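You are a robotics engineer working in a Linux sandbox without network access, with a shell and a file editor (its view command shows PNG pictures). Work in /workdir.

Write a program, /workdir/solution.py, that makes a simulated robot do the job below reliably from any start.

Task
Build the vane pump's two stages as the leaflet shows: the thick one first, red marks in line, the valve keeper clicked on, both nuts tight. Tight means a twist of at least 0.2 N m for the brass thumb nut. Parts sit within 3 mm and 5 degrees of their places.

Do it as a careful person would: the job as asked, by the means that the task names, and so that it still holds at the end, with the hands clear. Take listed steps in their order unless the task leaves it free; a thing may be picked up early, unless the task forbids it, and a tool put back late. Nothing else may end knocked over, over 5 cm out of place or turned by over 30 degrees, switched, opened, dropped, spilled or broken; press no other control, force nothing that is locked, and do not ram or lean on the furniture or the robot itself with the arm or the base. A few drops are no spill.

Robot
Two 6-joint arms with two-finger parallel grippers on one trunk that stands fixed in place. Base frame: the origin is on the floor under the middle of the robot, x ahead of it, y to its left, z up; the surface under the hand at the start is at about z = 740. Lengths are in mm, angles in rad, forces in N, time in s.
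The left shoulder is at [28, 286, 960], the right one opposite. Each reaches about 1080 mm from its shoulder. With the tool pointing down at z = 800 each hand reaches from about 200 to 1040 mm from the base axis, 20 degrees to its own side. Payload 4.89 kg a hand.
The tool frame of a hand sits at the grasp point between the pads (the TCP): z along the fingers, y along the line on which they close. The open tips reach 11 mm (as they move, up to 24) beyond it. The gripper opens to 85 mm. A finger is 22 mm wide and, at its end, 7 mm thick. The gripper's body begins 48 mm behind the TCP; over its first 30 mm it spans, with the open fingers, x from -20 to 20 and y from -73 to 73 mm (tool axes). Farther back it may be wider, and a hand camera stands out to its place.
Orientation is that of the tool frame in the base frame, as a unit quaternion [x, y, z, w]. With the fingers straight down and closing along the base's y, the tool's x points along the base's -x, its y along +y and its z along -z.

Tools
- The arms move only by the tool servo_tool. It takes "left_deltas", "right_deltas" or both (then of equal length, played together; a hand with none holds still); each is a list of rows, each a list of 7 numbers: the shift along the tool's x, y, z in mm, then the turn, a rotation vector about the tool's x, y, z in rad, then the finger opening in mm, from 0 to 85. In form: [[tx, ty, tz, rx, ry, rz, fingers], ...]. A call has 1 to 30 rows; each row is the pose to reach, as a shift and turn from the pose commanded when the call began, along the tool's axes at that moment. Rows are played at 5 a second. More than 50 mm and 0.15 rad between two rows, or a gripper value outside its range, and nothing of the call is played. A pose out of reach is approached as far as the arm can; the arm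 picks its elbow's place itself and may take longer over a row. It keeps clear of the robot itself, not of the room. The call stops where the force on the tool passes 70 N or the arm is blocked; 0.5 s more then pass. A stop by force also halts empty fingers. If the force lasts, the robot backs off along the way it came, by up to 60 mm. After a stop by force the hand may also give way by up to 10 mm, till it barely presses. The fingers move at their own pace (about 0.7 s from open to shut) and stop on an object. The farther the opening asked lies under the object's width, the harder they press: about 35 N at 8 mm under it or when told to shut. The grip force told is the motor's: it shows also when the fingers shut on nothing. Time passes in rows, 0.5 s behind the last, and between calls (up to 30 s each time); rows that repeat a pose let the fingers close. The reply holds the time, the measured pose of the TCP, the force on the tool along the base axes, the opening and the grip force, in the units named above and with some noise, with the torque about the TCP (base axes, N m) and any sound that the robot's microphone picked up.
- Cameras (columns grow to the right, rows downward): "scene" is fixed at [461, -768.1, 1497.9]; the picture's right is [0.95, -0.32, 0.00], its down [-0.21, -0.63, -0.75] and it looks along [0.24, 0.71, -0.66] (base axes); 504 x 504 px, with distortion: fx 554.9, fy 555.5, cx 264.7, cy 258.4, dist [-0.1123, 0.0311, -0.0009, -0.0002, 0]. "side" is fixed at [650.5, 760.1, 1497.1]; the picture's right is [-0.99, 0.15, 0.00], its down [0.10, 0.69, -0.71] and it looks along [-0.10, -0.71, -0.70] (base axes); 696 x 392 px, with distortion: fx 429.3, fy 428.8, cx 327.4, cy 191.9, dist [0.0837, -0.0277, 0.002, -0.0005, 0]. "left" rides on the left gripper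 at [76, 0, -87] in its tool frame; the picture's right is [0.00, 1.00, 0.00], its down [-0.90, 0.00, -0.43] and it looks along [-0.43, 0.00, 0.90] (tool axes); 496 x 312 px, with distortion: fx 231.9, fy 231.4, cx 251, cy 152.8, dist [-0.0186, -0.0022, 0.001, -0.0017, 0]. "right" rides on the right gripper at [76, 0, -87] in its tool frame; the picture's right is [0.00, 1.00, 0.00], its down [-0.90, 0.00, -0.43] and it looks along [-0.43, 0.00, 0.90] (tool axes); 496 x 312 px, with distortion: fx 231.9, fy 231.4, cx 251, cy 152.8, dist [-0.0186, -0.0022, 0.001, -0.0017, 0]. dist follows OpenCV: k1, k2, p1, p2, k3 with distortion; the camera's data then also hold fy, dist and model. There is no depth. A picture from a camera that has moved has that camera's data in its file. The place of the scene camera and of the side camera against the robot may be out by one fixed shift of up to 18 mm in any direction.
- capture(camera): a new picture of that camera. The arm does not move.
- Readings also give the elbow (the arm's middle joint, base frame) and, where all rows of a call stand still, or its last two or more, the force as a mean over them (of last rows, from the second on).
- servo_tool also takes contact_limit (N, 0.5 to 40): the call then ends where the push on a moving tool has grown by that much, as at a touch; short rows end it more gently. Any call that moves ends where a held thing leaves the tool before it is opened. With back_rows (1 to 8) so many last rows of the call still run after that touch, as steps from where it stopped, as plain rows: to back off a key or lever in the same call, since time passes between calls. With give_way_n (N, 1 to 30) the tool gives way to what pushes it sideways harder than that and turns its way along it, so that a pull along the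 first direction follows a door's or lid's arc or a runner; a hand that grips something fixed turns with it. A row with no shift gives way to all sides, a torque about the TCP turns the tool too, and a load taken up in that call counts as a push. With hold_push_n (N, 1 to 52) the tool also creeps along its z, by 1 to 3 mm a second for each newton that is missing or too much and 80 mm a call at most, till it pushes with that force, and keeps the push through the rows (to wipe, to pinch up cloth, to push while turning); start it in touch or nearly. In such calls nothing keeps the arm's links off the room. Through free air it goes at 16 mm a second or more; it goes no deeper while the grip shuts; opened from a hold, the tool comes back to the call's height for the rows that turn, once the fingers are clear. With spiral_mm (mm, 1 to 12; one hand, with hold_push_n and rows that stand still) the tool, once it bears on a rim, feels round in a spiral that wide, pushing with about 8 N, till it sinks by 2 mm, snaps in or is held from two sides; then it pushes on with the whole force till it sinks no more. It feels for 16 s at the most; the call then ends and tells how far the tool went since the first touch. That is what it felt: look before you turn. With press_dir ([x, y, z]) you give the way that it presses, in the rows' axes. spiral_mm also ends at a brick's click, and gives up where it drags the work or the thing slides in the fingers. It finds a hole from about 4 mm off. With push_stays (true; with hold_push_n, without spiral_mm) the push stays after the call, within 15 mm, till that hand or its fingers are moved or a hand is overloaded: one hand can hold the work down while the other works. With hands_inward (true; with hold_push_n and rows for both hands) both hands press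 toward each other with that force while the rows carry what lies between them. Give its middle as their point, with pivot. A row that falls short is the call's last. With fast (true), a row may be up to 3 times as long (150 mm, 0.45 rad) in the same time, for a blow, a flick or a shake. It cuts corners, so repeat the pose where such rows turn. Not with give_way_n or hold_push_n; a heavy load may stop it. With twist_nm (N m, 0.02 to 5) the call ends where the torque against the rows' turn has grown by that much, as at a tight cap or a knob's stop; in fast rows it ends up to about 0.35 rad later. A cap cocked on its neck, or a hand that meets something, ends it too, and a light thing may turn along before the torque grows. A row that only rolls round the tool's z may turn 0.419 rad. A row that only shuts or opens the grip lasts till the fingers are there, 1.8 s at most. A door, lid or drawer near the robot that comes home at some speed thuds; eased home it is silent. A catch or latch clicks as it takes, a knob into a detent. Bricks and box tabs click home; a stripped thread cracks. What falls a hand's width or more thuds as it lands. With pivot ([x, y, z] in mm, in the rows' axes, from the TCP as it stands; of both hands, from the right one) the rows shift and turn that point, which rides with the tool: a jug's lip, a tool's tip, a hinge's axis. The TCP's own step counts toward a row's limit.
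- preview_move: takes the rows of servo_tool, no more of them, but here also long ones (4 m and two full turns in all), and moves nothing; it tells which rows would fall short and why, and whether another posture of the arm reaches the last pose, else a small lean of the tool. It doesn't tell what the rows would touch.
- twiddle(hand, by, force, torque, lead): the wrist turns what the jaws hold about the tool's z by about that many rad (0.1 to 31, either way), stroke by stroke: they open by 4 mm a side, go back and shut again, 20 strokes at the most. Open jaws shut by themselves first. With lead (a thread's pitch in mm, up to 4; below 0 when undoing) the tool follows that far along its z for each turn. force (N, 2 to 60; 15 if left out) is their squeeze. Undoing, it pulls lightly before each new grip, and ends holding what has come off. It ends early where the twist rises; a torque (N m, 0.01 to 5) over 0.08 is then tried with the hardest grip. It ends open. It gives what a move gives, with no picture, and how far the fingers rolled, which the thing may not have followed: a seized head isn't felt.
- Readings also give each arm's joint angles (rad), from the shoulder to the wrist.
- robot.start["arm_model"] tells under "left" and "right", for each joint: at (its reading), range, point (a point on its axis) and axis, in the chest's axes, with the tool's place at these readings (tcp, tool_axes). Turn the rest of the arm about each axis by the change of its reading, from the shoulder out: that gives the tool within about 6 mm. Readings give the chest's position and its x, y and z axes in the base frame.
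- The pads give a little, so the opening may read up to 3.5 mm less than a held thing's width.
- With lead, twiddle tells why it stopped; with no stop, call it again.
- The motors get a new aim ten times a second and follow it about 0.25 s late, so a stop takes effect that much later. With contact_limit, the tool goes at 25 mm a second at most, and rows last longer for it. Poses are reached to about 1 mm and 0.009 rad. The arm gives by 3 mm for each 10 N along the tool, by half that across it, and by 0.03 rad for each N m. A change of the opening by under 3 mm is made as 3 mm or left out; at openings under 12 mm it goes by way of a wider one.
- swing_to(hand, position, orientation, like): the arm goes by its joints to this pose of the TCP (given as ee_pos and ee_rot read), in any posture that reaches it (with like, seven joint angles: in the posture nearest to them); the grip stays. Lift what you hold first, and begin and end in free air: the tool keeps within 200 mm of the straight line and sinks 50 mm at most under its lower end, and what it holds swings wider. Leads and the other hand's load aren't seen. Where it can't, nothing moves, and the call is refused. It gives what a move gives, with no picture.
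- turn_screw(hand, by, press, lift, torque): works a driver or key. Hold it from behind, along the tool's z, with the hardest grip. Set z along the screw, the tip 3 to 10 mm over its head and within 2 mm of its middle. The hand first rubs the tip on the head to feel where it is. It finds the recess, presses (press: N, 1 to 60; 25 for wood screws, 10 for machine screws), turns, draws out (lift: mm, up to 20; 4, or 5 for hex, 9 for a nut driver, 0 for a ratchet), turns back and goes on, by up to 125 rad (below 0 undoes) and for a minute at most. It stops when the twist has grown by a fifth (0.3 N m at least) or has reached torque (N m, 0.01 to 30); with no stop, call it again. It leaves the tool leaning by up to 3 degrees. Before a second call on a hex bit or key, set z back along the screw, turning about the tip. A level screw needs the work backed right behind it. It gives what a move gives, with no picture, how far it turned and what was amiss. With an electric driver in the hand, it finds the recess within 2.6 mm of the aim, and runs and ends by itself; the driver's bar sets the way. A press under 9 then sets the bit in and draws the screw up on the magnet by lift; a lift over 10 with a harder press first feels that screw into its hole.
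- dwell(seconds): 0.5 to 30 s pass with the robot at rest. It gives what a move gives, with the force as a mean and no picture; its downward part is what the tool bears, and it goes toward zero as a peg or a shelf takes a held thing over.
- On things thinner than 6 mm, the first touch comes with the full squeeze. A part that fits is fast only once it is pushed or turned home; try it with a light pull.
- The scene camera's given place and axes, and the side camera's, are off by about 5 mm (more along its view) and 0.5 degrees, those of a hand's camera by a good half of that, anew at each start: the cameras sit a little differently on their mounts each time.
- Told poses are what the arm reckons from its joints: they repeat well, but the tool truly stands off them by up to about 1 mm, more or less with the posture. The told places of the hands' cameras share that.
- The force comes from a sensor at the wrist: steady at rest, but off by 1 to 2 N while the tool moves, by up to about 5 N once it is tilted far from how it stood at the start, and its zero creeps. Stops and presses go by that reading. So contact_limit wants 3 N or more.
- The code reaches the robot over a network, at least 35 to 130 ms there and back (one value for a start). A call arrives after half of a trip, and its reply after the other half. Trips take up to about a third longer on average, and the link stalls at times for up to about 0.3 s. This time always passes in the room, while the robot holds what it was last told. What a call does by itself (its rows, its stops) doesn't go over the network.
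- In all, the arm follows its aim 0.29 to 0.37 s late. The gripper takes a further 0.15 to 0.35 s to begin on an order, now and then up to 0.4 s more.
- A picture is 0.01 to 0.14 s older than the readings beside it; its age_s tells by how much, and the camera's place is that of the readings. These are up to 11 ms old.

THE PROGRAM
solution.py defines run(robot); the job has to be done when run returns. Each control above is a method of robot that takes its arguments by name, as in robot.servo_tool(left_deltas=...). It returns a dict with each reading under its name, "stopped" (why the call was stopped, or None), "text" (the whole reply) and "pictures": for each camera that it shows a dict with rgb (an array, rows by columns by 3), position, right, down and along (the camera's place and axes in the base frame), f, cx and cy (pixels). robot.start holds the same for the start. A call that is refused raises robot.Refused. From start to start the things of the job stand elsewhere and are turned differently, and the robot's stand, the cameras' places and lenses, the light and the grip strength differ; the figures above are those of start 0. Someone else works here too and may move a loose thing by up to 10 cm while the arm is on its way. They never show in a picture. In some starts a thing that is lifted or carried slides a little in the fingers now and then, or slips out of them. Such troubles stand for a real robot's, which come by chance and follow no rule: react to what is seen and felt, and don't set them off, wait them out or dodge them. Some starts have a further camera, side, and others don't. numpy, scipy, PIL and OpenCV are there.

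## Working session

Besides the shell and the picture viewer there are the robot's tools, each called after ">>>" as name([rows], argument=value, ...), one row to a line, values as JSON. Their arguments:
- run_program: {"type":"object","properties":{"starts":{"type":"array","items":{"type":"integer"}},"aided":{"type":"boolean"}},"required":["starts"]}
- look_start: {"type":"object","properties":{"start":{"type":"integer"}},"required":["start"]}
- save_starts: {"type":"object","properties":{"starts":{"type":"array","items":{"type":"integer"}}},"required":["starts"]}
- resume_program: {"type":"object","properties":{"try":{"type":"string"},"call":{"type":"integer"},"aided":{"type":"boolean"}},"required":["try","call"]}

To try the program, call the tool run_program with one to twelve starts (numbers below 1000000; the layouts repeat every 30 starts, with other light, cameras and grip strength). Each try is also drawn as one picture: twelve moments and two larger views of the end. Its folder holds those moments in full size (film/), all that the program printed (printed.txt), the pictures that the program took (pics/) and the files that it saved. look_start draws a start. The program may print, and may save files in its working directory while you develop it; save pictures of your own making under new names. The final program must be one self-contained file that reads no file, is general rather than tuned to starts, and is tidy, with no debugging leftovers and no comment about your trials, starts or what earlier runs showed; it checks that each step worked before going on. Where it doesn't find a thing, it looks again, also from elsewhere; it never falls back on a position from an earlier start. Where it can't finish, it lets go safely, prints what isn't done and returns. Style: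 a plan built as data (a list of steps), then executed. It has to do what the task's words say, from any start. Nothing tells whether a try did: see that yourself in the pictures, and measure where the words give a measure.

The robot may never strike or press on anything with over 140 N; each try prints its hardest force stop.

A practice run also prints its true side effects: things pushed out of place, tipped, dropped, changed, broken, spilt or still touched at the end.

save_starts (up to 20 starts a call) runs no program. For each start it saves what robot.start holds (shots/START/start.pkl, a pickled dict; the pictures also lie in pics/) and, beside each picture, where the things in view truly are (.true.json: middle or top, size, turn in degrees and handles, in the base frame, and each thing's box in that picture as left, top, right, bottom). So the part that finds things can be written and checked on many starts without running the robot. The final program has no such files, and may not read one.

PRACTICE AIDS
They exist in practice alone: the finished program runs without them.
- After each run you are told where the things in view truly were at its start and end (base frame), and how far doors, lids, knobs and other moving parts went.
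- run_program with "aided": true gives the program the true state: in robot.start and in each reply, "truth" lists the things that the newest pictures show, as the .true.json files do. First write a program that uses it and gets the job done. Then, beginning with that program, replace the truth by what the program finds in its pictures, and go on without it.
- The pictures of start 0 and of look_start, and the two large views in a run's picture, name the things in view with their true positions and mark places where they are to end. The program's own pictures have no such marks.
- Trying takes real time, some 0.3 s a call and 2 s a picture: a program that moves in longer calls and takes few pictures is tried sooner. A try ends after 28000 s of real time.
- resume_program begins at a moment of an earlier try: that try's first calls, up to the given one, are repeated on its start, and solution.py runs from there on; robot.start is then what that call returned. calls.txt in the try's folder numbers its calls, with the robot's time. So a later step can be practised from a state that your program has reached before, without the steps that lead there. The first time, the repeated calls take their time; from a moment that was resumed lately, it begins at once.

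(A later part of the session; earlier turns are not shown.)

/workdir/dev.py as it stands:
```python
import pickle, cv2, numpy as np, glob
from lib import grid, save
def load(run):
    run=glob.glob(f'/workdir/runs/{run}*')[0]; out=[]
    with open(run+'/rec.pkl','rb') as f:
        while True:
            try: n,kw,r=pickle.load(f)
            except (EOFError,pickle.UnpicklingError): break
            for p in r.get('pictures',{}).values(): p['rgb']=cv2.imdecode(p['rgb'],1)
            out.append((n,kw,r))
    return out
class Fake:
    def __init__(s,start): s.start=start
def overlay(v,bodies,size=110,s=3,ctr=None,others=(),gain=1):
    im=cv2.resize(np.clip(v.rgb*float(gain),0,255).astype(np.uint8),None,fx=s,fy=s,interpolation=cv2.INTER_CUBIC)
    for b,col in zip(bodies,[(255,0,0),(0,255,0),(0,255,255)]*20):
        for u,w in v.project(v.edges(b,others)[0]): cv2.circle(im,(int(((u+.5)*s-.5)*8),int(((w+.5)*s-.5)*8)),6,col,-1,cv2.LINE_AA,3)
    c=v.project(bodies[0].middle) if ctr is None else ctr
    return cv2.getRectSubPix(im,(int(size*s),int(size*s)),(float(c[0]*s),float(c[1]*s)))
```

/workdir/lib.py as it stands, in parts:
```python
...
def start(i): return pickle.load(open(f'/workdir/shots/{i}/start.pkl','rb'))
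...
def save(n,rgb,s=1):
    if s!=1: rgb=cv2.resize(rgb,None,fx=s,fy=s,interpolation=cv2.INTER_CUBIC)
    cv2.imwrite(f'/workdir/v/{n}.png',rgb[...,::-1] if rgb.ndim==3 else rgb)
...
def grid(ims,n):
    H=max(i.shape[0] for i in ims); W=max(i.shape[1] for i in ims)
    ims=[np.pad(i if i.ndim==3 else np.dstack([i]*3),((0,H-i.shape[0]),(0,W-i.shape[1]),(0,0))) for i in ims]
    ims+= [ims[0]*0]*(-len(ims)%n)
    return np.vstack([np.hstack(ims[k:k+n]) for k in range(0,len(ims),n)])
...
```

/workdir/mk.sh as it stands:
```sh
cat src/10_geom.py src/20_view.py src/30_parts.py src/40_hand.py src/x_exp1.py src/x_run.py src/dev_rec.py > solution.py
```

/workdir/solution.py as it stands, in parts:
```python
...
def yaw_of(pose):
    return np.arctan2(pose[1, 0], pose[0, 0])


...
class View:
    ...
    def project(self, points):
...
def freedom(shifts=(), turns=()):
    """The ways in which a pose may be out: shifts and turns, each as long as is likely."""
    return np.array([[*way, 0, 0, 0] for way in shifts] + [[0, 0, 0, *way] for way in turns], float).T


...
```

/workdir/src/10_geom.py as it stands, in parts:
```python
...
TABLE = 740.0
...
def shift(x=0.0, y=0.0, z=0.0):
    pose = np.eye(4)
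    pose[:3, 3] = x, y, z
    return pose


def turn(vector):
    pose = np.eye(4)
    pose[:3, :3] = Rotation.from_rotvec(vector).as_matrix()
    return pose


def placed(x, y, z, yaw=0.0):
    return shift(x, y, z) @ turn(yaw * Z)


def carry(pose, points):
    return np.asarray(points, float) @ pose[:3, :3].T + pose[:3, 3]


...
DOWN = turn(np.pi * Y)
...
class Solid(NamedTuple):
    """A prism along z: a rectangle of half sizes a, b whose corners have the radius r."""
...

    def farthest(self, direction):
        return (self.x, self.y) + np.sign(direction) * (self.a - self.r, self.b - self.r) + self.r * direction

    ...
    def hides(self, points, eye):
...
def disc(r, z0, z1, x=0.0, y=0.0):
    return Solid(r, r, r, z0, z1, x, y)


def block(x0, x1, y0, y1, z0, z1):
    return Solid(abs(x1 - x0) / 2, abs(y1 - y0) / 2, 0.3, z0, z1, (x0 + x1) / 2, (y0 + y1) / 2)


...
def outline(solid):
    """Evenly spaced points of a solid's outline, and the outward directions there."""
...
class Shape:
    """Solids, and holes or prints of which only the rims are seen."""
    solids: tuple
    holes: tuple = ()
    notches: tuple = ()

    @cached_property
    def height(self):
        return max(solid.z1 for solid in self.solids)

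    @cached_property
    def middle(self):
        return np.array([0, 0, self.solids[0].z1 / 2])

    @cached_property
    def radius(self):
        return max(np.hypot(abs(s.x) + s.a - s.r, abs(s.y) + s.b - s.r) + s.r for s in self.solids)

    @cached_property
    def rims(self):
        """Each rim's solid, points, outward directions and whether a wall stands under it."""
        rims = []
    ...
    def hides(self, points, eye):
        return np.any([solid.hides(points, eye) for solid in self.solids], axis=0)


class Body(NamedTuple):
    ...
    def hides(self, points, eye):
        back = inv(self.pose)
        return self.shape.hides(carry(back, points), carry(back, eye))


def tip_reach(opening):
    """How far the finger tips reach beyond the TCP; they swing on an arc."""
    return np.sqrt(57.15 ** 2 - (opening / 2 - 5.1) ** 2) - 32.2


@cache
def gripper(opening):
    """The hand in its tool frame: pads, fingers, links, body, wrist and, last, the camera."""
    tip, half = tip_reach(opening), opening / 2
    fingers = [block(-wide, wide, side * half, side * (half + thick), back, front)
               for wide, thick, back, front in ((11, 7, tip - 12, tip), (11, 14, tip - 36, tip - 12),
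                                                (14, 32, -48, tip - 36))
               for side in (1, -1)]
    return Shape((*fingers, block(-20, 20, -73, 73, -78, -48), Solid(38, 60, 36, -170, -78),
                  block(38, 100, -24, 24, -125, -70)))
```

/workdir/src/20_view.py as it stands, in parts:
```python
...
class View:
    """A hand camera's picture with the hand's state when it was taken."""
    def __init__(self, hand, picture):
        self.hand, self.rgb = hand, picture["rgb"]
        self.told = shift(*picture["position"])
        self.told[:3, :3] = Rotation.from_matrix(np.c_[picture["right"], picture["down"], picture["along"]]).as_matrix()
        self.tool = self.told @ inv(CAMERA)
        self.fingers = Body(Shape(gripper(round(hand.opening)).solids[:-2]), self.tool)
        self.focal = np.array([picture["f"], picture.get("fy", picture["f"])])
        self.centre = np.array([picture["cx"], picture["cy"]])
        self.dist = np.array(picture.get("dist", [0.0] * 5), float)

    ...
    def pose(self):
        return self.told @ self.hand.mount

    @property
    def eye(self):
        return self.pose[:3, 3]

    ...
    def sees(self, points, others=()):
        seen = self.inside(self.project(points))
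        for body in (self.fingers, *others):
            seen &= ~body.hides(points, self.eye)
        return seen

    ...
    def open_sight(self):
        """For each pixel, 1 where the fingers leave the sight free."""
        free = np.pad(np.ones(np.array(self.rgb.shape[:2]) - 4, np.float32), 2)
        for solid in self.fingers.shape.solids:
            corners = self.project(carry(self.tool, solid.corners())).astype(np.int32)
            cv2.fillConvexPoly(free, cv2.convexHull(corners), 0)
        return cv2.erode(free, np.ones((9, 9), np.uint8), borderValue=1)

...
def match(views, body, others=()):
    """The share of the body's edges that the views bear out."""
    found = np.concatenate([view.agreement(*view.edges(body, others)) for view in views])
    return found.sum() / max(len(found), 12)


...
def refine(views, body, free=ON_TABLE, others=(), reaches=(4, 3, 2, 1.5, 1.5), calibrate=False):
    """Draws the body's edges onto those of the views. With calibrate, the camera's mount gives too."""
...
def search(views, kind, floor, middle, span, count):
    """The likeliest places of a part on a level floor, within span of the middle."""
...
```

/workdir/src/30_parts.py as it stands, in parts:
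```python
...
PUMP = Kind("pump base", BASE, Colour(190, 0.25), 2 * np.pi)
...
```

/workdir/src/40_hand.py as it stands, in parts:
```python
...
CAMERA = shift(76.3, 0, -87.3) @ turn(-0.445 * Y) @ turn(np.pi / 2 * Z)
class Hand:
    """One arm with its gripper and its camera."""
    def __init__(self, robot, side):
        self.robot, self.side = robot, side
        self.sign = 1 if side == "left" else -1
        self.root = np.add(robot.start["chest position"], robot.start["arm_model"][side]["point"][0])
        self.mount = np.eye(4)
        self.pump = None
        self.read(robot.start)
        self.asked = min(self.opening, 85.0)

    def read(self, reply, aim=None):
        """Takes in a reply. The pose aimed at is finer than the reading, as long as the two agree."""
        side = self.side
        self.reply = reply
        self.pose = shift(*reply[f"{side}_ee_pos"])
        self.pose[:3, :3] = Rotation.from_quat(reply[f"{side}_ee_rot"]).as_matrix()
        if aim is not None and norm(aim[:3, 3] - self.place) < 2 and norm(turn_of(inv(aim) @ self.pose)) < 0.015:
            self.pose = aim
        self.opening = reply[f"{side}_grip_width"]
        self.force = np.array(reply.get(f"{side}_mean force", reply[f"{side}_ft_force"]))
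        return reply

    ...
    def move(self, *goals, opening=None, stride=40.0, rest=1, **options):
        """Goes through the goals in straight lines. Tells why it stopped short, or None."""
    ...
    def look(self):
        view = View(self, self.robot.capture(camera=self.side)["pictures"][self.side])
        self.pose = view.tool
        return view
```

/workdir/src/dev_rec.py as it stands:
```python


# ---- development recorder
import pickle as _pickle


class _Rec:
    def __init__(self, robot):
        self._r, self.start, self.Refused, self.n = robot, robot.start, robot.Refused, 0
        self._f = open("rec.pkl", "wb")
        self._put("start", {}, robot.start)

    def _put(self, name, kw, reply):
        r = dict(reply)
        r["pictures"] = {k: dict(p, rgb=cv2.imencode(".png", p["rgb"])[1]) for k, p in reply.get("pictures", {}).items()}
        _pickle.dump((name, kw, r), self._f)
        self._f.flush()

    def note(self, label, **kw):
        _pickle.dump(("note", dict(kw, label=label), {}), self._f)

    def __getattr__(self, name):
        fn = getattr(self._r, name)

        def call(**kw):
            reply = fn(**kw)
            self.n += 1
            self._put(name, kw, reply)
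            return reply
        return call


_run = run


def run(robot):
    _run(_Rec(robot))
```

```bash
cd /workdir; python - <<'E'
s=open('src/10_geom.py').read()
s=s.replace('''    def farthest(self''','''    def distance(self, points):
        across, along = self.across(points), np.maximum(self.z0 - points[..., 2], points[..., 2] - self.z1)
        return np.hypot(across.clip(0), along.clip(0)) + np.maximum(across, along).clip(None, 0)

    def farthest(self''')
s=s.replace('''    @cached_property
    def rims(self):''','''    @cached_property
    def skin(self):
        """Points on the solids' walls."""
        return np.vstack([np.c_[outline(solid)[0], np.full(len(outline(solid)[0]), z)] for solid in self.solids
                          for z in np.linspace(solid.z0, solid.z1, int((solid.z1 - solid.z0) / 15) + 2)])

    @cached_property
    def rims(self):''')
s=s.replace('''        return self.shape.hides(carry(back, points), carry(back, eye))
''','''        return self.shape.hides(carry(back, points), carry(back, eye))

    def distance(self, points, far=40.0):
        """Signed distance of the nearest of the points, up to far."""
        points, skin = carry(inv(self.pose), points), self.shape.skin
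        points = points[((points > skin.min(0) - far) & (points < skin.max(0) + far)).all(1)]
        return min(solid.distance(points).min(initial=far) for solid in self.shape.solids) if len(points) else far

    def gap(self, others, far=40.0):
        """The least room between this body and the others, up to far."""
        skin, least = carry(self.pose, self.shape.skin), far
        for other in others:
            if norm(skin - other.pose[:3, 3], axis=1).min() < np.hypot(other.shape.radius, other.shape.height) + far:
                least = min(least, other.distance(skin, far), self.distance(carry(other.pose, other.shape.skin), far))
        return least
''')
a=s.index('@cache\ndef gripper')
s=s[:a]+'''@cache
def fingers(opening):
    """Pads, fingers and their links in the tool frame."""
    tip, half = tip_reach(opening), opening / 2
    return Shape(tuple(block(-wide, wide, side * half, side * (half + thick), back, front) for side in (1, -1)
                       for wide, thick, back, front in ((11, 7, tip - 12, tip), (11, 14, tip - 36, tip - 12),
                                                        (14, 32, -54, tip - 36))))


@cache
def gripper(opening):
    """The fingers with the hand's body, its camera and the wrist."""
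    return Shape((*fingers(opening).solids, block(-20, 20, -73, 73, -78, -54), Solid(38, 60, 36, -170, -78),
                  block(38, 100, -24, 24, -125, -70), disc(60, -300, -170)))
'''
open('src/10_geom.py','w').write(s)
s=open('src/20_view.py').read()
s=s.replace('''        self.tool = self.told @ inv(CAMERA)
        self.fingers = Body(Shape(gripper(round(hand.opening)).solids[:-2]), self.tool)
''','''        self.opening = round(hand.opening)
''')
s=s.replace('''        return self.told @ self.hand.mount
''','''        return self.hand.frame @ self.told @ self.hand.mount

    @property
    def tool(self):
        return self.hand.frame @ self.told @ inv(CAMERA)
''')
s=s.replace("for body in (self.fingers, *others):","for body in (Body(fingers(self.opening), self.tool), *others):")
s=s.replace("for solid in self.fingers.shape.solids:","for solid in fingers(self.opening).solids:")
open('src/20_view.py','w').write(s)
s=open('src/40_hand.py').read()
s=s.replace('''        self.mount = np.eye(4)
        self.pump = None
''','''        self.mount, self.frame = np.eye(4), np.eye(4)
''')
s=s.replace('''Rotation.from_quat(reply[f"{side}_ee_rot"]).as_matrix()
''','''Rotation.from_quat(reply[f"{side}_ee_rot"]).as_matrix()
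        self.pose = self.frame @ self.pose
''')
open('src/40_hand.py','w').write(s)
E
cat > src/x_run.py <<'E'


def up(pose, z):
    return shift(0, 0, z - pose[2, 3]) @ pose


def run(robot):
    hands = [Hand(robot, side) for side in ("left", "right")]
    views = [View(hand, robot.start["pictures"][hand.side]) for hand in hands]
    pump = max((refine(views, body) for body in search(views, PUMP, TABLE, (650, 0), (350, 450), 3)), key=lambda b: match(views, b))
    x, y = pump.pose[:2, 3]
    hands[1].move(shift(350, -450, 1050) @ DOWN)
    for hand, columns in zip(hands, ((110, 300), (-60, -240, -420))):
        hand.move(up(shift(x, y, 0) @ DOWN, 1000), opening=85)
        for yaw, pitch in ((0, 0), (0, 0.445), (0, -0.6), (1.57, 0), (-1.57, 0)):
            hand.move(placed(x, y, 910, yaw) @ turn(pitch * Y) @ DOWN, rest=2)
            robot.note("calib", side=hand.side)
            hand.look()
        for k, dy in enumerate(columns):
            for dx in (-200, -60, 80)[::(-1) ** k]:
                hand.move(shift(x + dx, y + dy, 930) @ DOWN, rest=2)
                robot.note("survey", side=hand.side)
                hand.look()
        hand.move(shift(x - 100, y + dy, 1000) @ DOWN, shift(350, 450 * hand.sign, 1050) @ DOWN)
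E
echo 'cat src/10_geom.py src/20_view.py src/30_parts.py src/40_hand.py src/x_run.py src/dev_rec.py > solution.py' > mk.sh; sh mk.sh; python -c "import solution"
```

```text
(no output)
```

>>> run_program(starts=[1,2], aided=true)

```text
start 1: the program ran to its end; ended at 85 s after 57 calls; force stops 0; side effects: none; picture: runs/015_start1/film.png
truly, at the start (base frame, mm): thick stator middle [521.0, 80.0, 753.0], turned -138.0 degrees; thick rotor middle [670.0, 363.0, 753.0], turned -107.0 degrees; long vane middle [586.0, -237.0, 761.0], turned -98.0 degrees; long vane middle [580.0, -277.0, 761.0], turned -98.0 degrees; thin stator middle [791.0, 375.0, 749.0], turned -9.0 degrees; thin rotor middle [807.0, 120.0, 749.0], turned -11.0 degrees; short vane middle [586.0, -429.0, 749.0], turned -133.0 degrees; short vane middle [640.0, -98.0, 759.0], turned 170.0 degrees; black middle plate middle [565.0, 301.0, 745.0], turned -105.0 degrees; silver end plate middle [743.0, 207.0, 755.0], turned -163.0 degrees; exhaust valve middle [813.0, -156.0, 745.0], turned 43.0 degrees; inlet strainer middle [656.0, -243.0, 755.0], turned -133.0 degrees; blue oil baffle middle [745.0, -244.0, 756.0], turned -84.0 degrees; spacer sleeve middle [754.0, -111.0, 753.0], turned -63.0 degrees; spacer sleeve middle [489.0, -16.0, 753.0], turned 29.0 degrees; valve keeper middle [671.0, -165.0, 746.0], turned 98.0 degrees
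truly, at the end (base frame, mm): thick stator middle [521.0, 80.0, 753.0], turned -138.0 degrees; thick rotor middle [670.0, 363.0, 753.0], turned -107.0 degrees; long vane middle [586.0, -237.0, 761.0], turned -98.0 degrees; long vane middle [580.0, -277.0, 761.0], turned -98.0 degrees; thin stator middle [791.0, 375.0, 749.0], turned -9.0 degrees; thin rotor middle [807.0, 120.0, 749.0], turned -11.0 degrees; short vane middle [586.0, -429.0, 749.0], turned -133.0 degrees; short vane middle [640.0, -98.0, 759.0], turned 170.0 degrees; black middle plate middle [565.0, 301.0, 745.0], turned -105.0 degrees; silver end plate middle [743.0, 207.0, 755.0], turned -163.0 degrees; exhaust valve middle [813.0, -156.0, 745.0], turned 43.0 degrees; inlet strainer middle [656.0, -243.0, 755.0], turned -133.0 degrees; blue oil baffle middle [745.0, -244.0, 756.0], turned -84.0 degrees; spacer sleeve middle [754.0, -111.0, 753.0], turned -63.0 degrees; spacer sleeve middle [489.0, -16.0, 753.0], turned 29.0 degrees; valve keeper middle [671.0, -165.0, 746.0], turned 98.0 degrees

start 2: the program ran to its end; ended at 91 s after 57 calls; force stops 0; side effects: none; picture: runs/015_start2/film.png
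truly, at the start (base frame, mm): thick stator middle [723.0, 300.0, 753.0], turned -45.0 degrees; thick rotor middle [619.0, 172.0, 753.0], turned -92.0 degrees; long vane middle [592.0, 8.0, 761.0], turned -108.0 degrees; long vane middle [579.0, -30.0, 761.0], turned -108.0 degrees; thin stator middle [556.0, 448.0, 749.0], turned -164.0 degrees; thin rotor middle [909.0, 398.0, 749.0], turned 112.0 degrees; short vane middle [547.0, 109.0, 749.0], turned 21.0 degrees; short vane middle [831.0, -79.0, 749.0], turned -31.0 degrees; black middle plate middle [563.0, 311.0, 745.0], turned -57.0 degrees; silver end plate middle [682.0, 474.0, 755.0], turned -162.0 degrees; exhaust valve middle [615.0, 116.0, 745.0], turned -155.0 degrees; inlet strainer middle [829.0, 8.0, 755.0], turned -97.0 degrees; blue oil baffle middle [787.0, -175.0, 756.0], turned -74.0 degrees; spacer sleeve middle [541.0, 203.0, 753.0], turned 118.0 degrees; spacer sleeve middle [754.0, -70.0, 753.0], turned -104.0 degrees; valve keeper middle [719.0, -274.0, 746.0], turned -105.0 degrees
truly, at the end (base frame, mm): thick stator middle [723.0, 300.0, 753.0], turned -45.0 degrees; thick rotor middle [619.0, 172.0, 753.0], turned -92.0 degrees; long vane middle [592.0, 8.0, 761.0], turned -108.0 degrees; long vane middle [579.0, -30.0, 761.0], turned -108.0 degrees; thin stator middle [556.0, 448.0, 749.0], turned -164.0 degrees; thin rotor middle [909.0, 398.0, 749.0], turned 112.0 degrees; short vane middle [547.0, 109.0, 749.0], turned 21.0 degrees; short vane middle [831.0, -79.0, 749.0], turned -31.0 degrees; black middle plate middle [563.0, 311.0, 745.0], turned -57.0 degrees; silver end plate middle [682.0, 474.0, 755.0], turned -162.0 degrees; exhaust valve middle [615.0, 116.0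, 745.0], turned -155.0 degrees; inlet strainer middle [829.0, 8.0, 755.0], turned -97.0 degrees; blue oil baffle middle [787.0, -175.0, 756.0], turned -74.0 degrees; spacer sleeve middle [541.0, 203.0, 753.0], turned 118.0 degrees; spacer sleeve middle [754.0, -70.0, 753.0], turned -104.0 degrees; valve keeper middle [719.0, -274.0, 746.0], turned -105.0 degrees
```

```bash
ls /workdir/runs; du -sh /workdir/runs/* | tail -2; df -h /workdir | tail -1
```

```text
002_start1
004_start0
005_start0
006_start0
007_start0
008_start0
009_start0
010_start0
011_start0
012_start0
013_start0
014_start0
015_start1
015_start2
15M	/workdir/runs/015_start1
15M	/workdir/runs/015_start2
/dev/vda        252G  1.7G   80G   3% /
```

>>> run_program(starts=[6,10,11,13,14,16,19,26], aided=true)

```text
start 6: the program ran to its end; ended at 86 s after 57 calls; force stops 0; side effects: none; picture: runs/016_start6/film.png
truly, at the start (base frame, mm): thick stator middle [693.0, 217.0, 753.0], turned -34.0 degrees; thick rotor middle [773.0, 34.0, 753.0], turned 130.0 degrees; long vane middle [493.0, -151.0, 761.0], turned -104.0 degrees; long vane middle [483.0, -190.0, 761.0], turned -104.0 degrees; thin stator middle [591.0, 263.0, 749.0], turned -89.0 degrees; thin rotor middle [756.0, 393.0, 749.0], turned -163.0 degrees; short vane middle [538.0, 1.0, 749.0], turned 87.0 degrees; short vane middle [574.0, -29.0, 759.0], turned -97.0 degrees; black middle plate middle [477.0, 147.0, 745.0], turned -34.0 degrees; silver end plate middle [568.0, 400.0, 755.0], turned 20.0 degrees; exhaust valve middle [403.0, -143.0, 745.0], turned 136.0 degrees; inlet strainer middle [442.0, -65.0, 755.0], turned -12.0 degrees; blue oil baffle middle [699.0, -200.0, 756.0], turned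 -102.0 degrees; spacer sleeve middle [664.0, -324.0, 753.0], turned 169.0 degrees; spacer sleeve middle [534.0, 63.0, 753.0], turned -81.0 degrees; valve keeper middle [562.0, -336.0, 746.0], turned -163.0 degrees
truly, at the end (base frame, mm): thick stator middle [693.0, 217.0, 753.0], turned -34.0 degrees; thick rotor middle [773.0, 34.0, 753.0], turned 130.0 degrees; long vane middle [493.0, -151.0, 761.0], turned -104.0 degrees; long vane middle [483.0, -190.0, 761.0], turned -104.0 degrees; thin stator middle [591.0, 263.0, 749.0], turned -89.0 degrees; thin rotor middle [756.0, 393.0, 749.0], turned -163.0 degrees; short vane middle [538.0, 1.0, 749.0], turned 87.0 degrees; short vane middle [574.0, -29.0, 759.0], turned -97.0 degrees; black middle plate middle [477.0, 147.0, 745.0], turned -34.0 degrees; silver end plate middle [568.0, 400.0, 755.0], turned 20.0 degrees; exhaust valve middle [403.0, -143.0, 745.0], turned 136.0 degrees; inlet strainer middle [442.0, -65.0, 755.0], turned -12.0 degrees; blue oil baffle middle [699.0, -200.0, 756.0], turned -102.0 degrees; spacer sleeve middle [664.0, -324.0, 753.0], turned 169.0 degrees; spacer sleeve middle [534.0, 63.0, 753.0], turned -81.0 degrees; valve keeper middle [562.0, -336.0, 746.0], turned -163.0 degrees

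start 10: the program ran to its end; ended at 88 s after 57 calls; force stops 0; side effects: none; picture: runs/016_start10/film.png
truly, at the start (base frame, mm): thick stator middle [960.0, 387.0, 753.0], turned -135.0 degrees; thick rotor middle [845.0, 384.0, 753.0], turned 165.0 degrees; long vane middle [616.0, -114.0, 761.0], turned -87.0 degrees; long vane middle [618.0, -154.0, 761.0], turned -87.0 degrees; thin stator middle [812.0, 254.0, 749.0], turned -110.0 degrees; thin rotor middle [561.0, 347.0, 749.0], turned -141.0 degrees; short vane middle [584.0, 32.0, 749.0], turned 109.0 degrees; short vane middle [668.0, -342.0, 749.0], turned -161.0 degrees; black middle plate middle [884.0, 66.0, 745.0], turned -89.0 degrees; silver end plate middle [572.0, 200.0, 755.0], turned -99.0 degrees; exhaust valve middle [723.0, -202.0, 745.0], turned -89.0 degrees; inlet strainer middle [882.0, -105.0, 755.0], turned 137.0 degrees; blue oil baffle middle [799.0, -200.0, 756.0], turned -108.0 degrees; spacer sleeve middle [694.0, -300.0, 753.0], turned 75.0 degrees; spacer sleeve middle [869.0, -22.0, 753.0], turned -117.0 degrees; valve keeper middle [629.0, -316.0, 746.0], turned 155.0 degrees
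truly, at the end (base frame, mm): thick stator middle [960.0, 387.0, 753.0], turned -135.0 degrees; thick rotor middle [845.0, 384.0, 753.0], turned 165.0 degrees; long vane middle [616.0, -114.0, 761.0], turned -87.0 degrees; long vane middle [618.0, -154.0, 761.0], turned -87.0 degrees; thin stator middle [812.0, 254.0, 749.0], turned -110.0 degrees; thin rotor middle [561.0, 347.0, 749.0], turned -141.0 degrees; short vane middle [584.0, 32.0, 749.0], turned 109.0 degrees; short vane middle [668.0, -342.0, 749.0], turned -161.0 degrees; black middle plate middle [884.0, 66.0, 745.0], turned -89.0 degrees; silver end plate middle [572.0, 200.0, 755.0], turned -99.0 degrees; exhaust valve middle [723.0, -202.0, 745.0], turned -89.0 degrees; inlet strainer middle [882.0, -105.0, 755.0], turned 137.0 degrees; blue oil baffle middle [799.0, -200.0, 756.0], turned -108.0 degrees; spacer sleeve middle [694.0, -300.0, 753.0], turned 75.0 degrees; spacer sleeve middle [869.0, -22.0, 753.0], turned -117.0 degrees; valve keeper middle [629.0, -316.0, 746.0], turned 155.0 degrees

start 11: the program ran to its end; ended at 88 s after 57 calls; force stops 0; side effects: none; picture: runs/016_start11/film.png
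truly, at the start (base frame, mm): thick stator middle [776.0, 263.0, 753.0], turned -99.0 degrees; thick rotor middle [735.0, 368.0, 753.0], turned -53.0 degrees; long vane middle [671.0, -160.0, 761.0], turned -102.0 degrees; long vane middle [663.0, -199.0, 761.0], turned -102.0 degrees; thin stator middle [662.0, 163.0, 749.0], turned 10.0 degrees; thin rotor middle [899.0, 247.0, 749.0], turned -40.0 degrees; short vane middle [594.0, -107.0, 749.0], turned 110.0 degrees; short vane middle [554.0, -162.0, 749.0], turned 4.0 degrees; black middle plate middle [647.0, -11.0, 745.0], turned -61.0 degrees; silver end plate middle [602.0, 295.0, 755.0], turned 115.0 degrees; exhaust valve middle [884.0, -367.0, 745.0], turned -156.0 degrees; inlet strainer middle [724.0, -415.0, 755.0], turned 4.0 degrees; blue oil baffle middle [798.0, -214.0, 756.0], turned -115.0 degrees; spacer sleeve middle [906.0, -77.0, 753.0], turned 63.0 degrees; spacer sleeve middle [913.0, 67.0, 753.0], turned -77.0 degrees; valve keeper middle [666.0, -334.0, 746.0], turned 154.0 degrees
truly, at the end (base frame, mm): thick stator middle [776.0, 263.0, 753.0], turned -99.0 degrees; thick rotor middle [735.0, 368.0, 753.0], turned -53.0 degrees; long vane middle [671.0, -160.0, 761.0], turned -102.0 degrees; long vane middle [663.0, -199.0, 761.0], turned -102.0 degrees; thin stator middle [662.0, 163.0, 749.0], turned 10.0 degrees; thin rotor middle [899.0, 247.0, 749.0], turned -40.0 degrees; short vane middle [594.0, -107.0, 749.0], turned 110.0 degrees; short vane middle [554.0, -162.0, 749.0], turned 4.0 degrees; black middle plate middle [647.0, -11.0, 745.0], turned -61.0 degrees; silver end plate middle [602.0, 295.0, 755.0], turned 115.0 degrees; exhaust valve middle [884.0, -367.0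, 745.0], turned -156.0 degrees; inlet strainer middle [724.0, -415.0, 755.0], turned 4.0 degrees; blue oil baffle middle [798.0, -214.0, 756.0], turned -115.0 degrees; spacer sleeve middle [906.0, -77.0, 753.0], turned 63.0 degrees; spacer sleeve middle [913.0, 67.0, 753.0], turned -77.0 degrees; valve keeper middle [666.0, -334.0, 746.0], turned 154.0 degrees

start 13: the program ran to its end; ended at 87 s after 57 calls; force stops 0; side effects: none; picture: runs/016_start13/film.png
truly, at the start (base frame, mm): thick stator middle [646.0, 126.0, 753.0], turned -28.0 degrees; thick rotor middle [911.0, 355.0, 753.0], turned 64.0 degrees; long vane middle [651.0, -87.0, 761.0], turned -88.0 degrees; long vane middle [652.0, -127.0, 761.0], turned -88.0 degrees; thin stator middle [819.0, 331.0, 749.0], turned 167.0 degrees; thin rotor middle [776.0, 450.0, 749.0], turned 167.0 degrees; short vane middle [720.0, -53.0, 749.0], turned 12.0 degrees; short vane middle [743.0, 34.0, 759.0], turned -108.0 degrees; black middle plate middle [696.0, 369.0, 745.0], turned -99.0 degrees; silver end plate middle [591.0, 429.0, 755.0], turned 36.0 degrees; exhaust valve middle [883.0, 251.0, 745.0], turned 32.0 degrees; inlet strainer middle [675.0, 20.0, 755.0], turned 80.0 degrees; blue oil baffle middle [803.0, -154.0, 756.0], turned -57.0 degrees; spacer sleeve middle [730.0, -313.0, 753.0], turned -95.0 degrees; spacer sleeve middle [896.0, 146.0, 753.0], turned 42.0 degrees; valve keeper middle [604.0, 52.0, 746.0], turned 83.0 degrees
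truly, at the end (base frame, mm): thick stator middle [646.0, 126.0, 753.0], turned -28.0 degrees; thick rotor middle [911.0, 355.0, 753.0], turned 64.0 degrees; long vane middle [651.0, -87.0, 761.0], turned -88.0 degrees; long vane middle [652.0, -127.0, 761.0], turned -88.0 degrees; thin stator middle [819.0, 331.0, 749.0], turned 167.0 degrees; thin rotor middle [776.0, 450.0, 749.0], turned 167.0 degrees; short vane middle [720.0, -53.0, 749.0], turned 12.0 degrees; short vane middle [743.0, 34.0, 759.0], turned -108.0 degrees; black middle plate middle [696.0, 369.0, 745.0], turned -99.0 degrees; silver end plate middle [591.0, 429.0, 755.0], turned 36.0 degrees; exhaust valve middle [883.0, 251.0, 745.0], turned 32.0 degrees; inlet strainer middle [675.0, 20.0, 755.0], turned 80.0 degrees; blue oil baffle middle [803.0, -154.0, 756.0], turned -57.0 degrees; spacer sleeve middle [730.0, -313.0, 753.0], turned -95.0 degrees; spacer sleeve middle [896.0, 146.0, 753.0], turned 42.0 degrees; valve keeper middle [604.0, 52.0, 746.0], turned 83.0 degrees

start 14: the program ran to its end; ended at 85 s after 57 calls; force stops 0; side effects: none; picture: runs/016_start14/film.png
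truly, at the start (base frame, mm): thick stator middle [644.0, 407.0, 753.0], turned 72.0 degrees; thick rotor middle [786.0, 482.0, 753.0], turned 83.0 degrees; long vane middle [625.0, -16.0, 761.0], turned -77.0 degrees; long vane middle [634.0, -55.0, 761.0], turned -77.0 degrees; thin stator middle [638.0, 302.0, 749.0], turned -174.0 degrees; thin rotor middle [730.0, 446.0, 749.0], turned 105.0 degrees; short vane middle [834.0, 90.0, 749.0], turned 7.0 degrees; short vane middle [600.0, 117.0, 749.0], turned 143.0 degrees; black middle plate middle [551.0, 187.0, 745.0], turned 89.0 degrees; silver end plate middle [537.0, 505.0, 755.0], turned 55.0 degrees; exhaust valve middle [811.0, 252.0, 745.0], turned -123.0 degrees; inlet strainer middle [619.0, 216.0, 755.0], turned 61.0 degrees; blue oil baffle middle [749.0, -96.0, 756.0], turned -79.0 degrees; spacer sleeve middle [582.0, -208.0, 753.0], turned 125.0 degrees; spacer sleeve middle [636.0, 174.0, 753.0], turned -78.0 degrees; valve keeper middle [842.0, -8.0, 746.0], turned -140.0 degrees
truly, at the end (base frame, mm): thick stator middle [644.0, 407.0, 753.0], turned 72.0 degrees; thick rotor middle [786.0, 482.0, 753.0], turned 83.0 degrees; long vane middle [625.0, -16.0, 761.0], turned -77.0 degrees; long vane middle [634.0, -55.0, 761.0], turned -77.0 degrees; thin stator middle [638.0, 302.0, 749.0], turned -174.0 degrees; thin rotor middle [730.0, 446.0, 749.0], turned 105.0 degrees; short vane middle [834.0, 90.0, 749.0], turned 7.0 degrees; short vane middle [600.0, 117.0, 749.0], turned 143.0 degrees; black middle plate middle [551.0, 187.0, 745.0], turned 89.0 degrees; silver end plate middle [537.0, 505.0, 755.0], turned 55.0 degrees; exhaust valve middle [811.0, 252.0, 745.0], turned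 -123.0 degrees; inlet strainer middle [619.0, 216.0, 755.0], turned 61.0 degrees; blue oil baffle middle [749.0, -96.0, 756.0], turned -79.0 degrees; spacer sleeve middle [582.0, -208.0, 753.0], turned 125.0 degrees; spacer sleeve middle [636.0, 174.0, 753.0], turned -78.0 degrees; valve keeper middle [842.0, -8.0, 746.0], turned -140.0 degrees

start 16: the program ran to its end; ended at 89 s after 57 calls; force stops 0; side effects: none; picture: runs/016_start16/film.png
truly, at the start (base frame, mm): thick stator middle [865.0, 372.0, 753.0], turned 45.0 degrees; thick rotor middle [751.0, 417.0, 753.0], turned 7.0 degrees; long vane middle [550.0, -136.0, 761.0], turned -90.0 degrees; long vane middle [549.0, -176.0, 761.0], turned -90.0 degrees; thin stator middle [683.0, 326.0, 749.0], turned 38.0 degrees; thin rotor middle [514.0, 265.0, 749.0], turned 134.0 degrees; short vane middle [574.0, -322.0, 749.0], turned 49.0 degrees; short vane middle [554.0, 70.0, 749.0], turned -91.0 degrees; black middle plate middle [529.0, 166.0, 745.0], turned 19.0 degrees; silver end plate middle [518.0, 354.0, 755.0], turned -11.0 degrees; exhaust valve middle [767.0, 99.0, 745.0], turned -144.0 degrees; inlet strainer middle [700.0, -99.0, 755.0], turned 121.0 degrees; blue oil baffle middle [675.0, -197.0, 756.0], turned -128.0 degrees; spacer sleeve middle [494.0, -101.0, 753.0], turned -120.0 degrees; spacer sleeve middle [501.0, 20.0, 753.0], turned 99.0 degrees; valve keeper middle [775.0, -44.0, 746.0], turned 157.0 degrees
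truly, at the end (base frame, mm): thick stator middle [865.0, 372.0, 753.0], turned 45.0 degrees; thick rotor middle [751.0, 417.0, 753.0], turned 7.0 degrees; long vane middle [550.0, -136.0, 761.0], turned -90.0 degrees; long vane middle [549.0, -176.0, 761.0], turned -90.0 degrees; thin stator middle [683.0, 326.0, 749.0], turned 38.0 degrees; thin rotor middle [514.0, 265.0, 749.0], turned 134.0 degrees; short vane middle [574.0, -322.0, 749.0], turned 49.0 degrees; short vane middle [554.0, 70.0, 749.0], turned -91.0 degrees; black middle plate middle [529.0, 166.0, 745.0], turned 19.0 degrees; silver end plate middle [518.0, 354.0, 755.0], turned -11.0 degrees; exhaust valve middle [767.0, 99.0, 745.0], turned -144.0 degrees; inlet strainer middle [700.0, -99.0, 755.0], turned 121.0 degrees; blue oil baffle middle [675.0, -197.0, 756.0], turned -128.0 degrees; spacer sleeve middle [494.0, -101.0, 753.0], turned -120.0 degrees; spacer sleeve middle [501.0, 20.0, 753.0], turned 99.0 degrees; valve keeper middle [775.0, -44.0, 746.0], turned 157.0 degrees

start 19: the program ran to its end; ended at 90 s after 57 calls; force stops 0; side effects: none; picture: runs/016_start19/film.png
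truly, at the start (base frame, mm): thick stator middle [723.0, 254.0, 753.0], turned 99.0 degrees; thick rotor middle [629.0, 425.0, 753.0], turned -128.0 degrees; long vane middle [553.0, -176.0, 761.0], turned -89.0 degrees; long vane middle [554.0, -216.0, 761.0], turned -89.0 degrees; thin stator middle [502.0, 426.0, 749.0], turned 74.0 degrees; thin rotor middle [608.0, 237.0, 749.0], turned 41.0 degrees; short vane middle [386.0, -14.0, 746.0], turned -58.0 degrees; short vane middle [464.0, -86.0, 749.0], turned 75.0 degrees; black middle plate middle [446.0, -21.0, 745.0], turned 14.0 degrees; silver end plate middle [456.0, 298.0, 755.0], turned 110.0 degrees; exhaust valve middle [473.0, -330.0, 745.0], turned 171.0 degrees; inlet strainer middle [583.0, -425.0, 755.0], turned -20.0 degrees; blue oil baffle middle [656.0, -140.0, 756.0], turned -107.0 degrees; spacer sleeve middle [663.0, 206.0, 753.0], turned 60.0 degrees; spacer sleeve middle [714.0, -53.0, 753.0], turned -21.0 degrees; valve keeper middle [687.0, -249.0, 746.0], turned -68.0 degrees
truly, at the end (base frame, mm): thick stator middle [723.0, 254.0, 753.0], turned 99.0 degrees; thick rotor middle [629.0, 425.0, 753.0], turned -128.0 degrees; long vane middle [553.0, -176.0, 761.0], turned -89.0 degrees; long vane middle [554.0, -216.0, 761.0], turned -89.0 degrees; thin stator middle [502.0, 426.0, 749.0], turned 74.0 degrees; thin rotor middle [608.0, 237.0, 749.0], turned 41.0 degrees; short vane middle [386.0, -14.0, 746.0], turned -58.0 degrees; short vane middle [464.0, -86.0, 749.0], turned 75.0 degrees; black middle plate middle [446.0, -21.0, 745.0], turned 14.0 degrees; silver end plate middle [456.0, 298.0, 755.0], turned 110.0 degrees; exhaust valve middle [473.0, -330.0, 745.0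], turned 171.0 degrees; inlet strainer middle [583.0, -425.0, 755.0], turned -20.0 degrees; blue oil baffle middle [656.0, -140.0, 756.0], turned -107.0 degrees; spacer sleeve middle [663.0, 206.0, 753.0], turned 60.0 degrees; spacer sleeve middle [714.0, -53.0, 753.0], turned -21.0 degrees; valve keeper middle [687.0, -249.0, 746.0], turned -68.0 degrees

start 26: the program ran to its end; ended at 87 s after 57 calls; force stops 0; side effects: none; picture: runs/016_start26/film.png
truly, at the start (base frame, mm): thick stator middle [745.0, 206.0, 753.0], turned 0.0 degrees; thick rotor middle [794.0, 70.0, 753.0], turned -27.0 degrees; long vane middle [514.0, -229.0, 761.0], turned -86.0 degrees; long vane middle [517.0, -269.0, 761.0], turned -86.0 degrees; thin stator middle [616.0, 182.0, 749.0], turned 12.0 degrees; thin rotor middle [596.0, 278.0, 749.0], turned 81.0 degrees; short vane middle [587.0, -327.0, 749.0], turned 57.0 degrees; short vane middle [731.0, 37.0, 749.0], turned 103.0 degrees; black middle plate middle [506.0, -11.0, 745.0], turned -3.0 degrees; silver end plate middle [493.0, 175.0, 755.0], turned -133.0 degrees; exhaust valve middle [658.0, -186.0, 745.0], turned -118.0 degrees; inlet strainer middle [577.0, -92.0, 755.0], turned 42.0 degrees; blue oil baffle middle [784.0, -274.0, 756.0], turned -119.0 degrees; spacer sleeve middle [663.0, -310.0, 753.0], turned -62.0 degrees; spacer sleeve middle [813.0, -378.0, 753.0], turned 13.0 degrees; valve keeper middle [800.0, -75.0, 746.0], turned 106.0 degrees
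truly, at the end (base frame, mm): thick stator middle [745.0, 206.0, 753.0], turned 0.0 degrees; thick rotor middle [794.0, 70.0, 753.0], turned -27.0 degrees; long vane middle [514.0, -229.0, 761.0], turned -86.0 degrees; long vane middle [517.0, -269.0, 761.0], turned -86.0 degrees; thin stator middle [616.0, 182.0, 749.0], turned 12.0 degrees; thin rotor middle [596.0, 278.0, 749.0], turned 81.0 degrees; short vane middle [587.0, -327.0, 749.0], turned 57.0 degrees; short vane middle [731.0, 37.0, 749.0], turned 103.0 degrees; black middle plate middle [506.0, -11.0, 745.0], turned -3.0 degrees; silver end plate middle [493.0, 175.0, 755.0], turned -133.0 degrees; exhaust valve middle [658.0, -186.0, 745.0], turned -118.0 degrees; inlet strainer middle [577.0, -92.0, 755.0], turned 42.0 degrees; blue oil baffle middle [784.0, -274.0, 756.0], turned -119.0 degrees; spacer sleeve middle [663.0, -310.0, 753.0], turned -62.0 degrees; spacer sleeve middle [813.0, -378.0, 753.0], turned 13.0 degrees; valve keeper middle [800.0, -75.0, 746.0], turned 106.0 degrees
```

```bash
cd /workdir; cat >> dev.py <<'E'

def dataset(run):
    """hands, calibration views, survey views"""
    import solution as S
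    R=load(run); st=R[0][2]
    H={s:S.Hand(Fake(st),s) for s in('left','right')}
    first=[S.View(H[s],st['pictures'][s]) for s in H]
    V={'calib':[],'survey':[]}; T={}; lab=None
    for n,kw,r in R[1:]:
        if n=='note': lab=kw['label']
        elif n=='capture': V.setdefault(lab,[]).append(S.View(H[kw['camera']],r['pictures'][kw['camera']]))
        elif n=='servo_tool':
            for h in H.values(): h.read(r)
        for t in r.get('truth',[]): T[(t['name'],tuple(t['centre']))]=t
    return H,first,V,list(T.values())
E
cat > t6.py <<'E'
import solution as S, numpy as np, time, glob, sys, pickle
from dev import *
np.set_printoptions(precision=2,suppress=True,linewidth=170)
ims=[]; out={}
for d in sorted(glob.glob('runs/01[56]_*')):
    run=d[5:]+'/'; H,first,V,T=dataset(run)
    pump=max((S.refine(first,b) for b in S.search(first,S.PUMP,740,(650,0),(350,450),3)),key=lambda b:S.match(first,b))
    o=[run]; common=None
    for s,h in H.items():
        W=[v for v in V['calib'] if v.hand is h]
        b=S.refine(W,pump,S.freedom((5*S.X,5*S.Y,1*S.Z),(.1*S.Z,)),reaches=(10,8,6,4,3,2,1.5,1.5,1.2),calibrate=True)
        o+=[b.pose[:3,3],np.degrees(S.yaw_of(b.pose)).round(2),h.mount[:3,3],round(S.match(W,b),2)]
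        if common is None: common=S.placed(*b.pose[:2,3],740,S.yaw_of(b.pose))
        h.frame=common@np.linalg.inv(b.pose)
        out[run,s]=(h.mount,h.frame,common)
    ims.append(overlay(W[1],[S.Body(S.BASE,common)],70,4,ctr=W[1].project(S.carry(common,[0,0,70]))))
    print(*o,[(t['size'],t['yaw']) for t in T if 'leaf' in t['name']])
pickle.dump(out,open('calib.pkl','wb'))
save('a',grid(ims,5))
E
python t6.py
```

```text
Traceback (most recent call last):
  File "/workdir/t6.py", line 6, in <module>
    run=d[5:]+'/'; H,first,V,T=dataset(run)
                               ~~~~~~~^^^^^
  File "/workdir/dev.py", line 24, in dataset
    R=load(run); st=R[0][2]
  File "/workdir/dev.py", line 5, in load
    with open(run+'/rec.pkl','rb') as f:
         ~~~~^^^^^^^^^^^^^^^^^^^^^
FileNotFoundError: [Errno 2] No such file or directory: '/workdir/runs/015_start1/film/rec.pkl'
```

View /workdir/v/a.png

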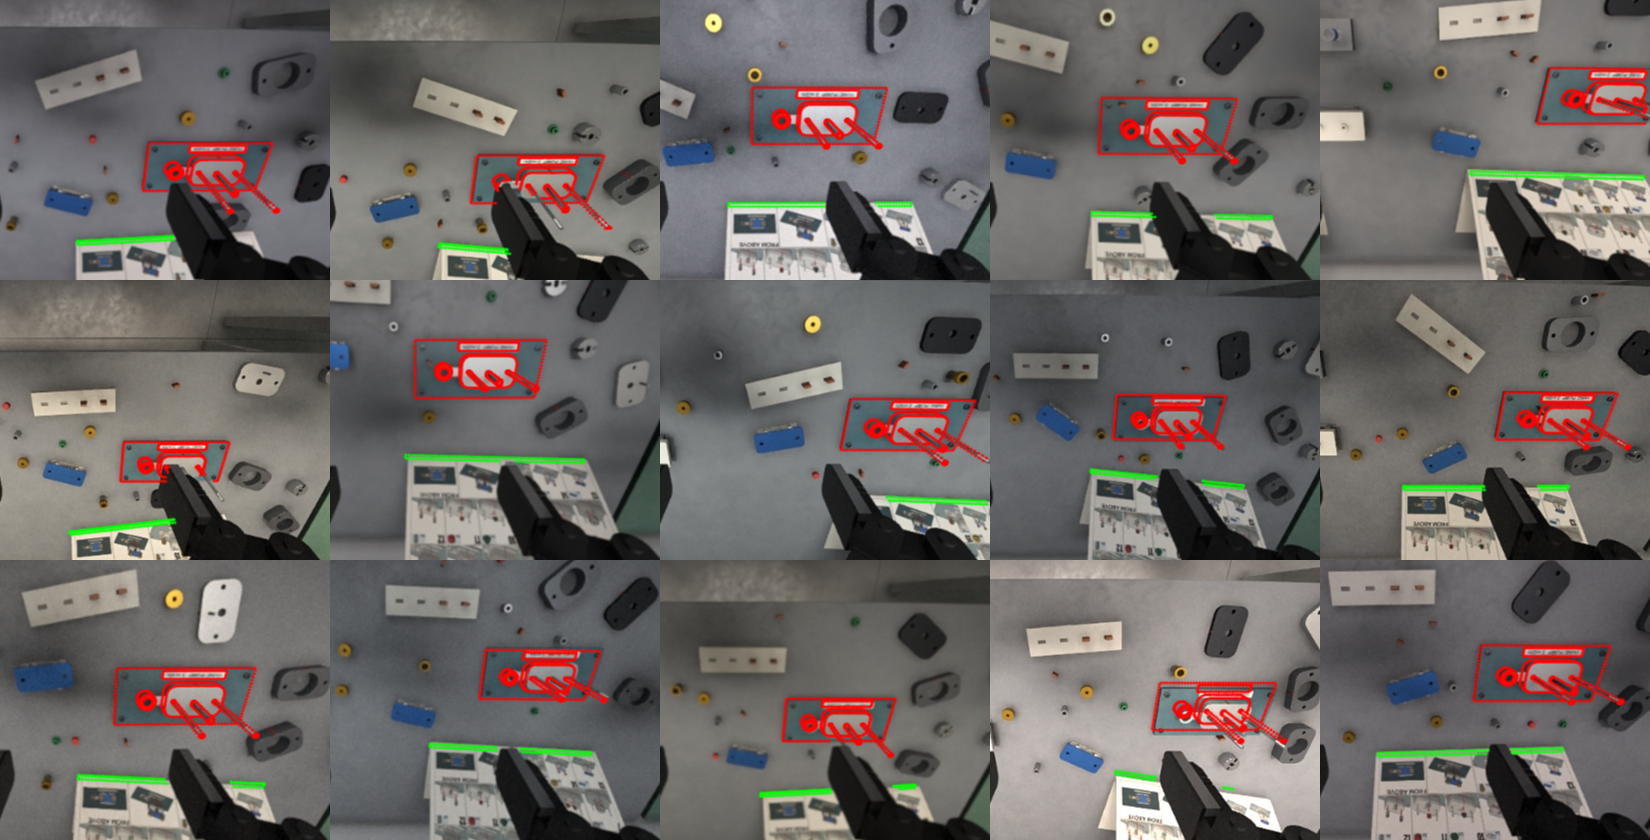

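```bash
cd /workdir; sed -i "s#run=glob.glob(f'/workdir/runs/{run}\*')\[0\]#run=(glob.glob(f'/workdir/runs/{run}')+glob.glob(f'/workdir/runs/{run}*'))[0]#" dev.py; sed -i "s#run=d\[5:\]+'/'#run=d[5:]#" t6.py; python t6.py
```

```text
015_start1 [668.97  20.16 740.37] -90.24 [2.79 2.39 2.57] 0.63 [670.4   20.48 740.53] -90.1 [-0.39  0.03  3.46] 0.61 []
015_start2 [719.56 119.24 739.99] -89.88 [1.29 1.72 4.48] 0.65 [719.54 120.46 740.34] -89.87 [ 1.   -0.64 -3.18] 0.65 []
016_start10 [770.04  70.94 739.3 ] -89.87 [ 0.9   1.6  -0.62] 0.63 [770.55  69.68 740.29] -89.97 [ 2.41  0.32 -2.4 ] 0.65 []
016_start11 [769.09  19.82 741.17] -90.26 [ 0.17  4.1  -4.57] 0.61 [769.53  20.82 740.02] -90.21 [ 0.68  2.15 -1.43] 0.6 []
016_start13 [770.84 120.   740.03] -90.02 [ 0.56  1.32 -0.92] 0.62 [770.08 119.47 739.98] -90.03 [-1.67  0.24  2.49] 0.64 []
016_start14 [720.3  170.41 739.44] -90.02 [-0.93  3.09 -0.63] 0.64 [720.11 169.43 740.73] -90.08 [-0.05 -0.53 -8.52] 0.63 []
016_start16 [670.2   68.32 740.27] -89.93 [1.5  2.75 3.76] 0.62 [670.12  69.52 741.27] -90.1 [0.87 0.45 2.94] 0.64 []
016_start19 [619.31  69.72 739.69] -90.02 [ 1.89  1.5  -0.61] 0.64 [619.88  69.55 739.71] -90.18 [2.38 2.22 5.91] 0.65 []
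016_start26 [669.13  19.89 740.09] -89.94 [0.14 4.54 1.72] 0.6 [669.87  21.13 739.29] -89.85 [-1.33 -0.91  1.49] 0.63 []
016_start6 [619.55  70.01 739.  ] -89.9 [ 4.8   3.12 -3.37] 0.64 [621.12  69.65 741.35] -89.93 [ 1.    2.72 -5.48] 0.64 []
```

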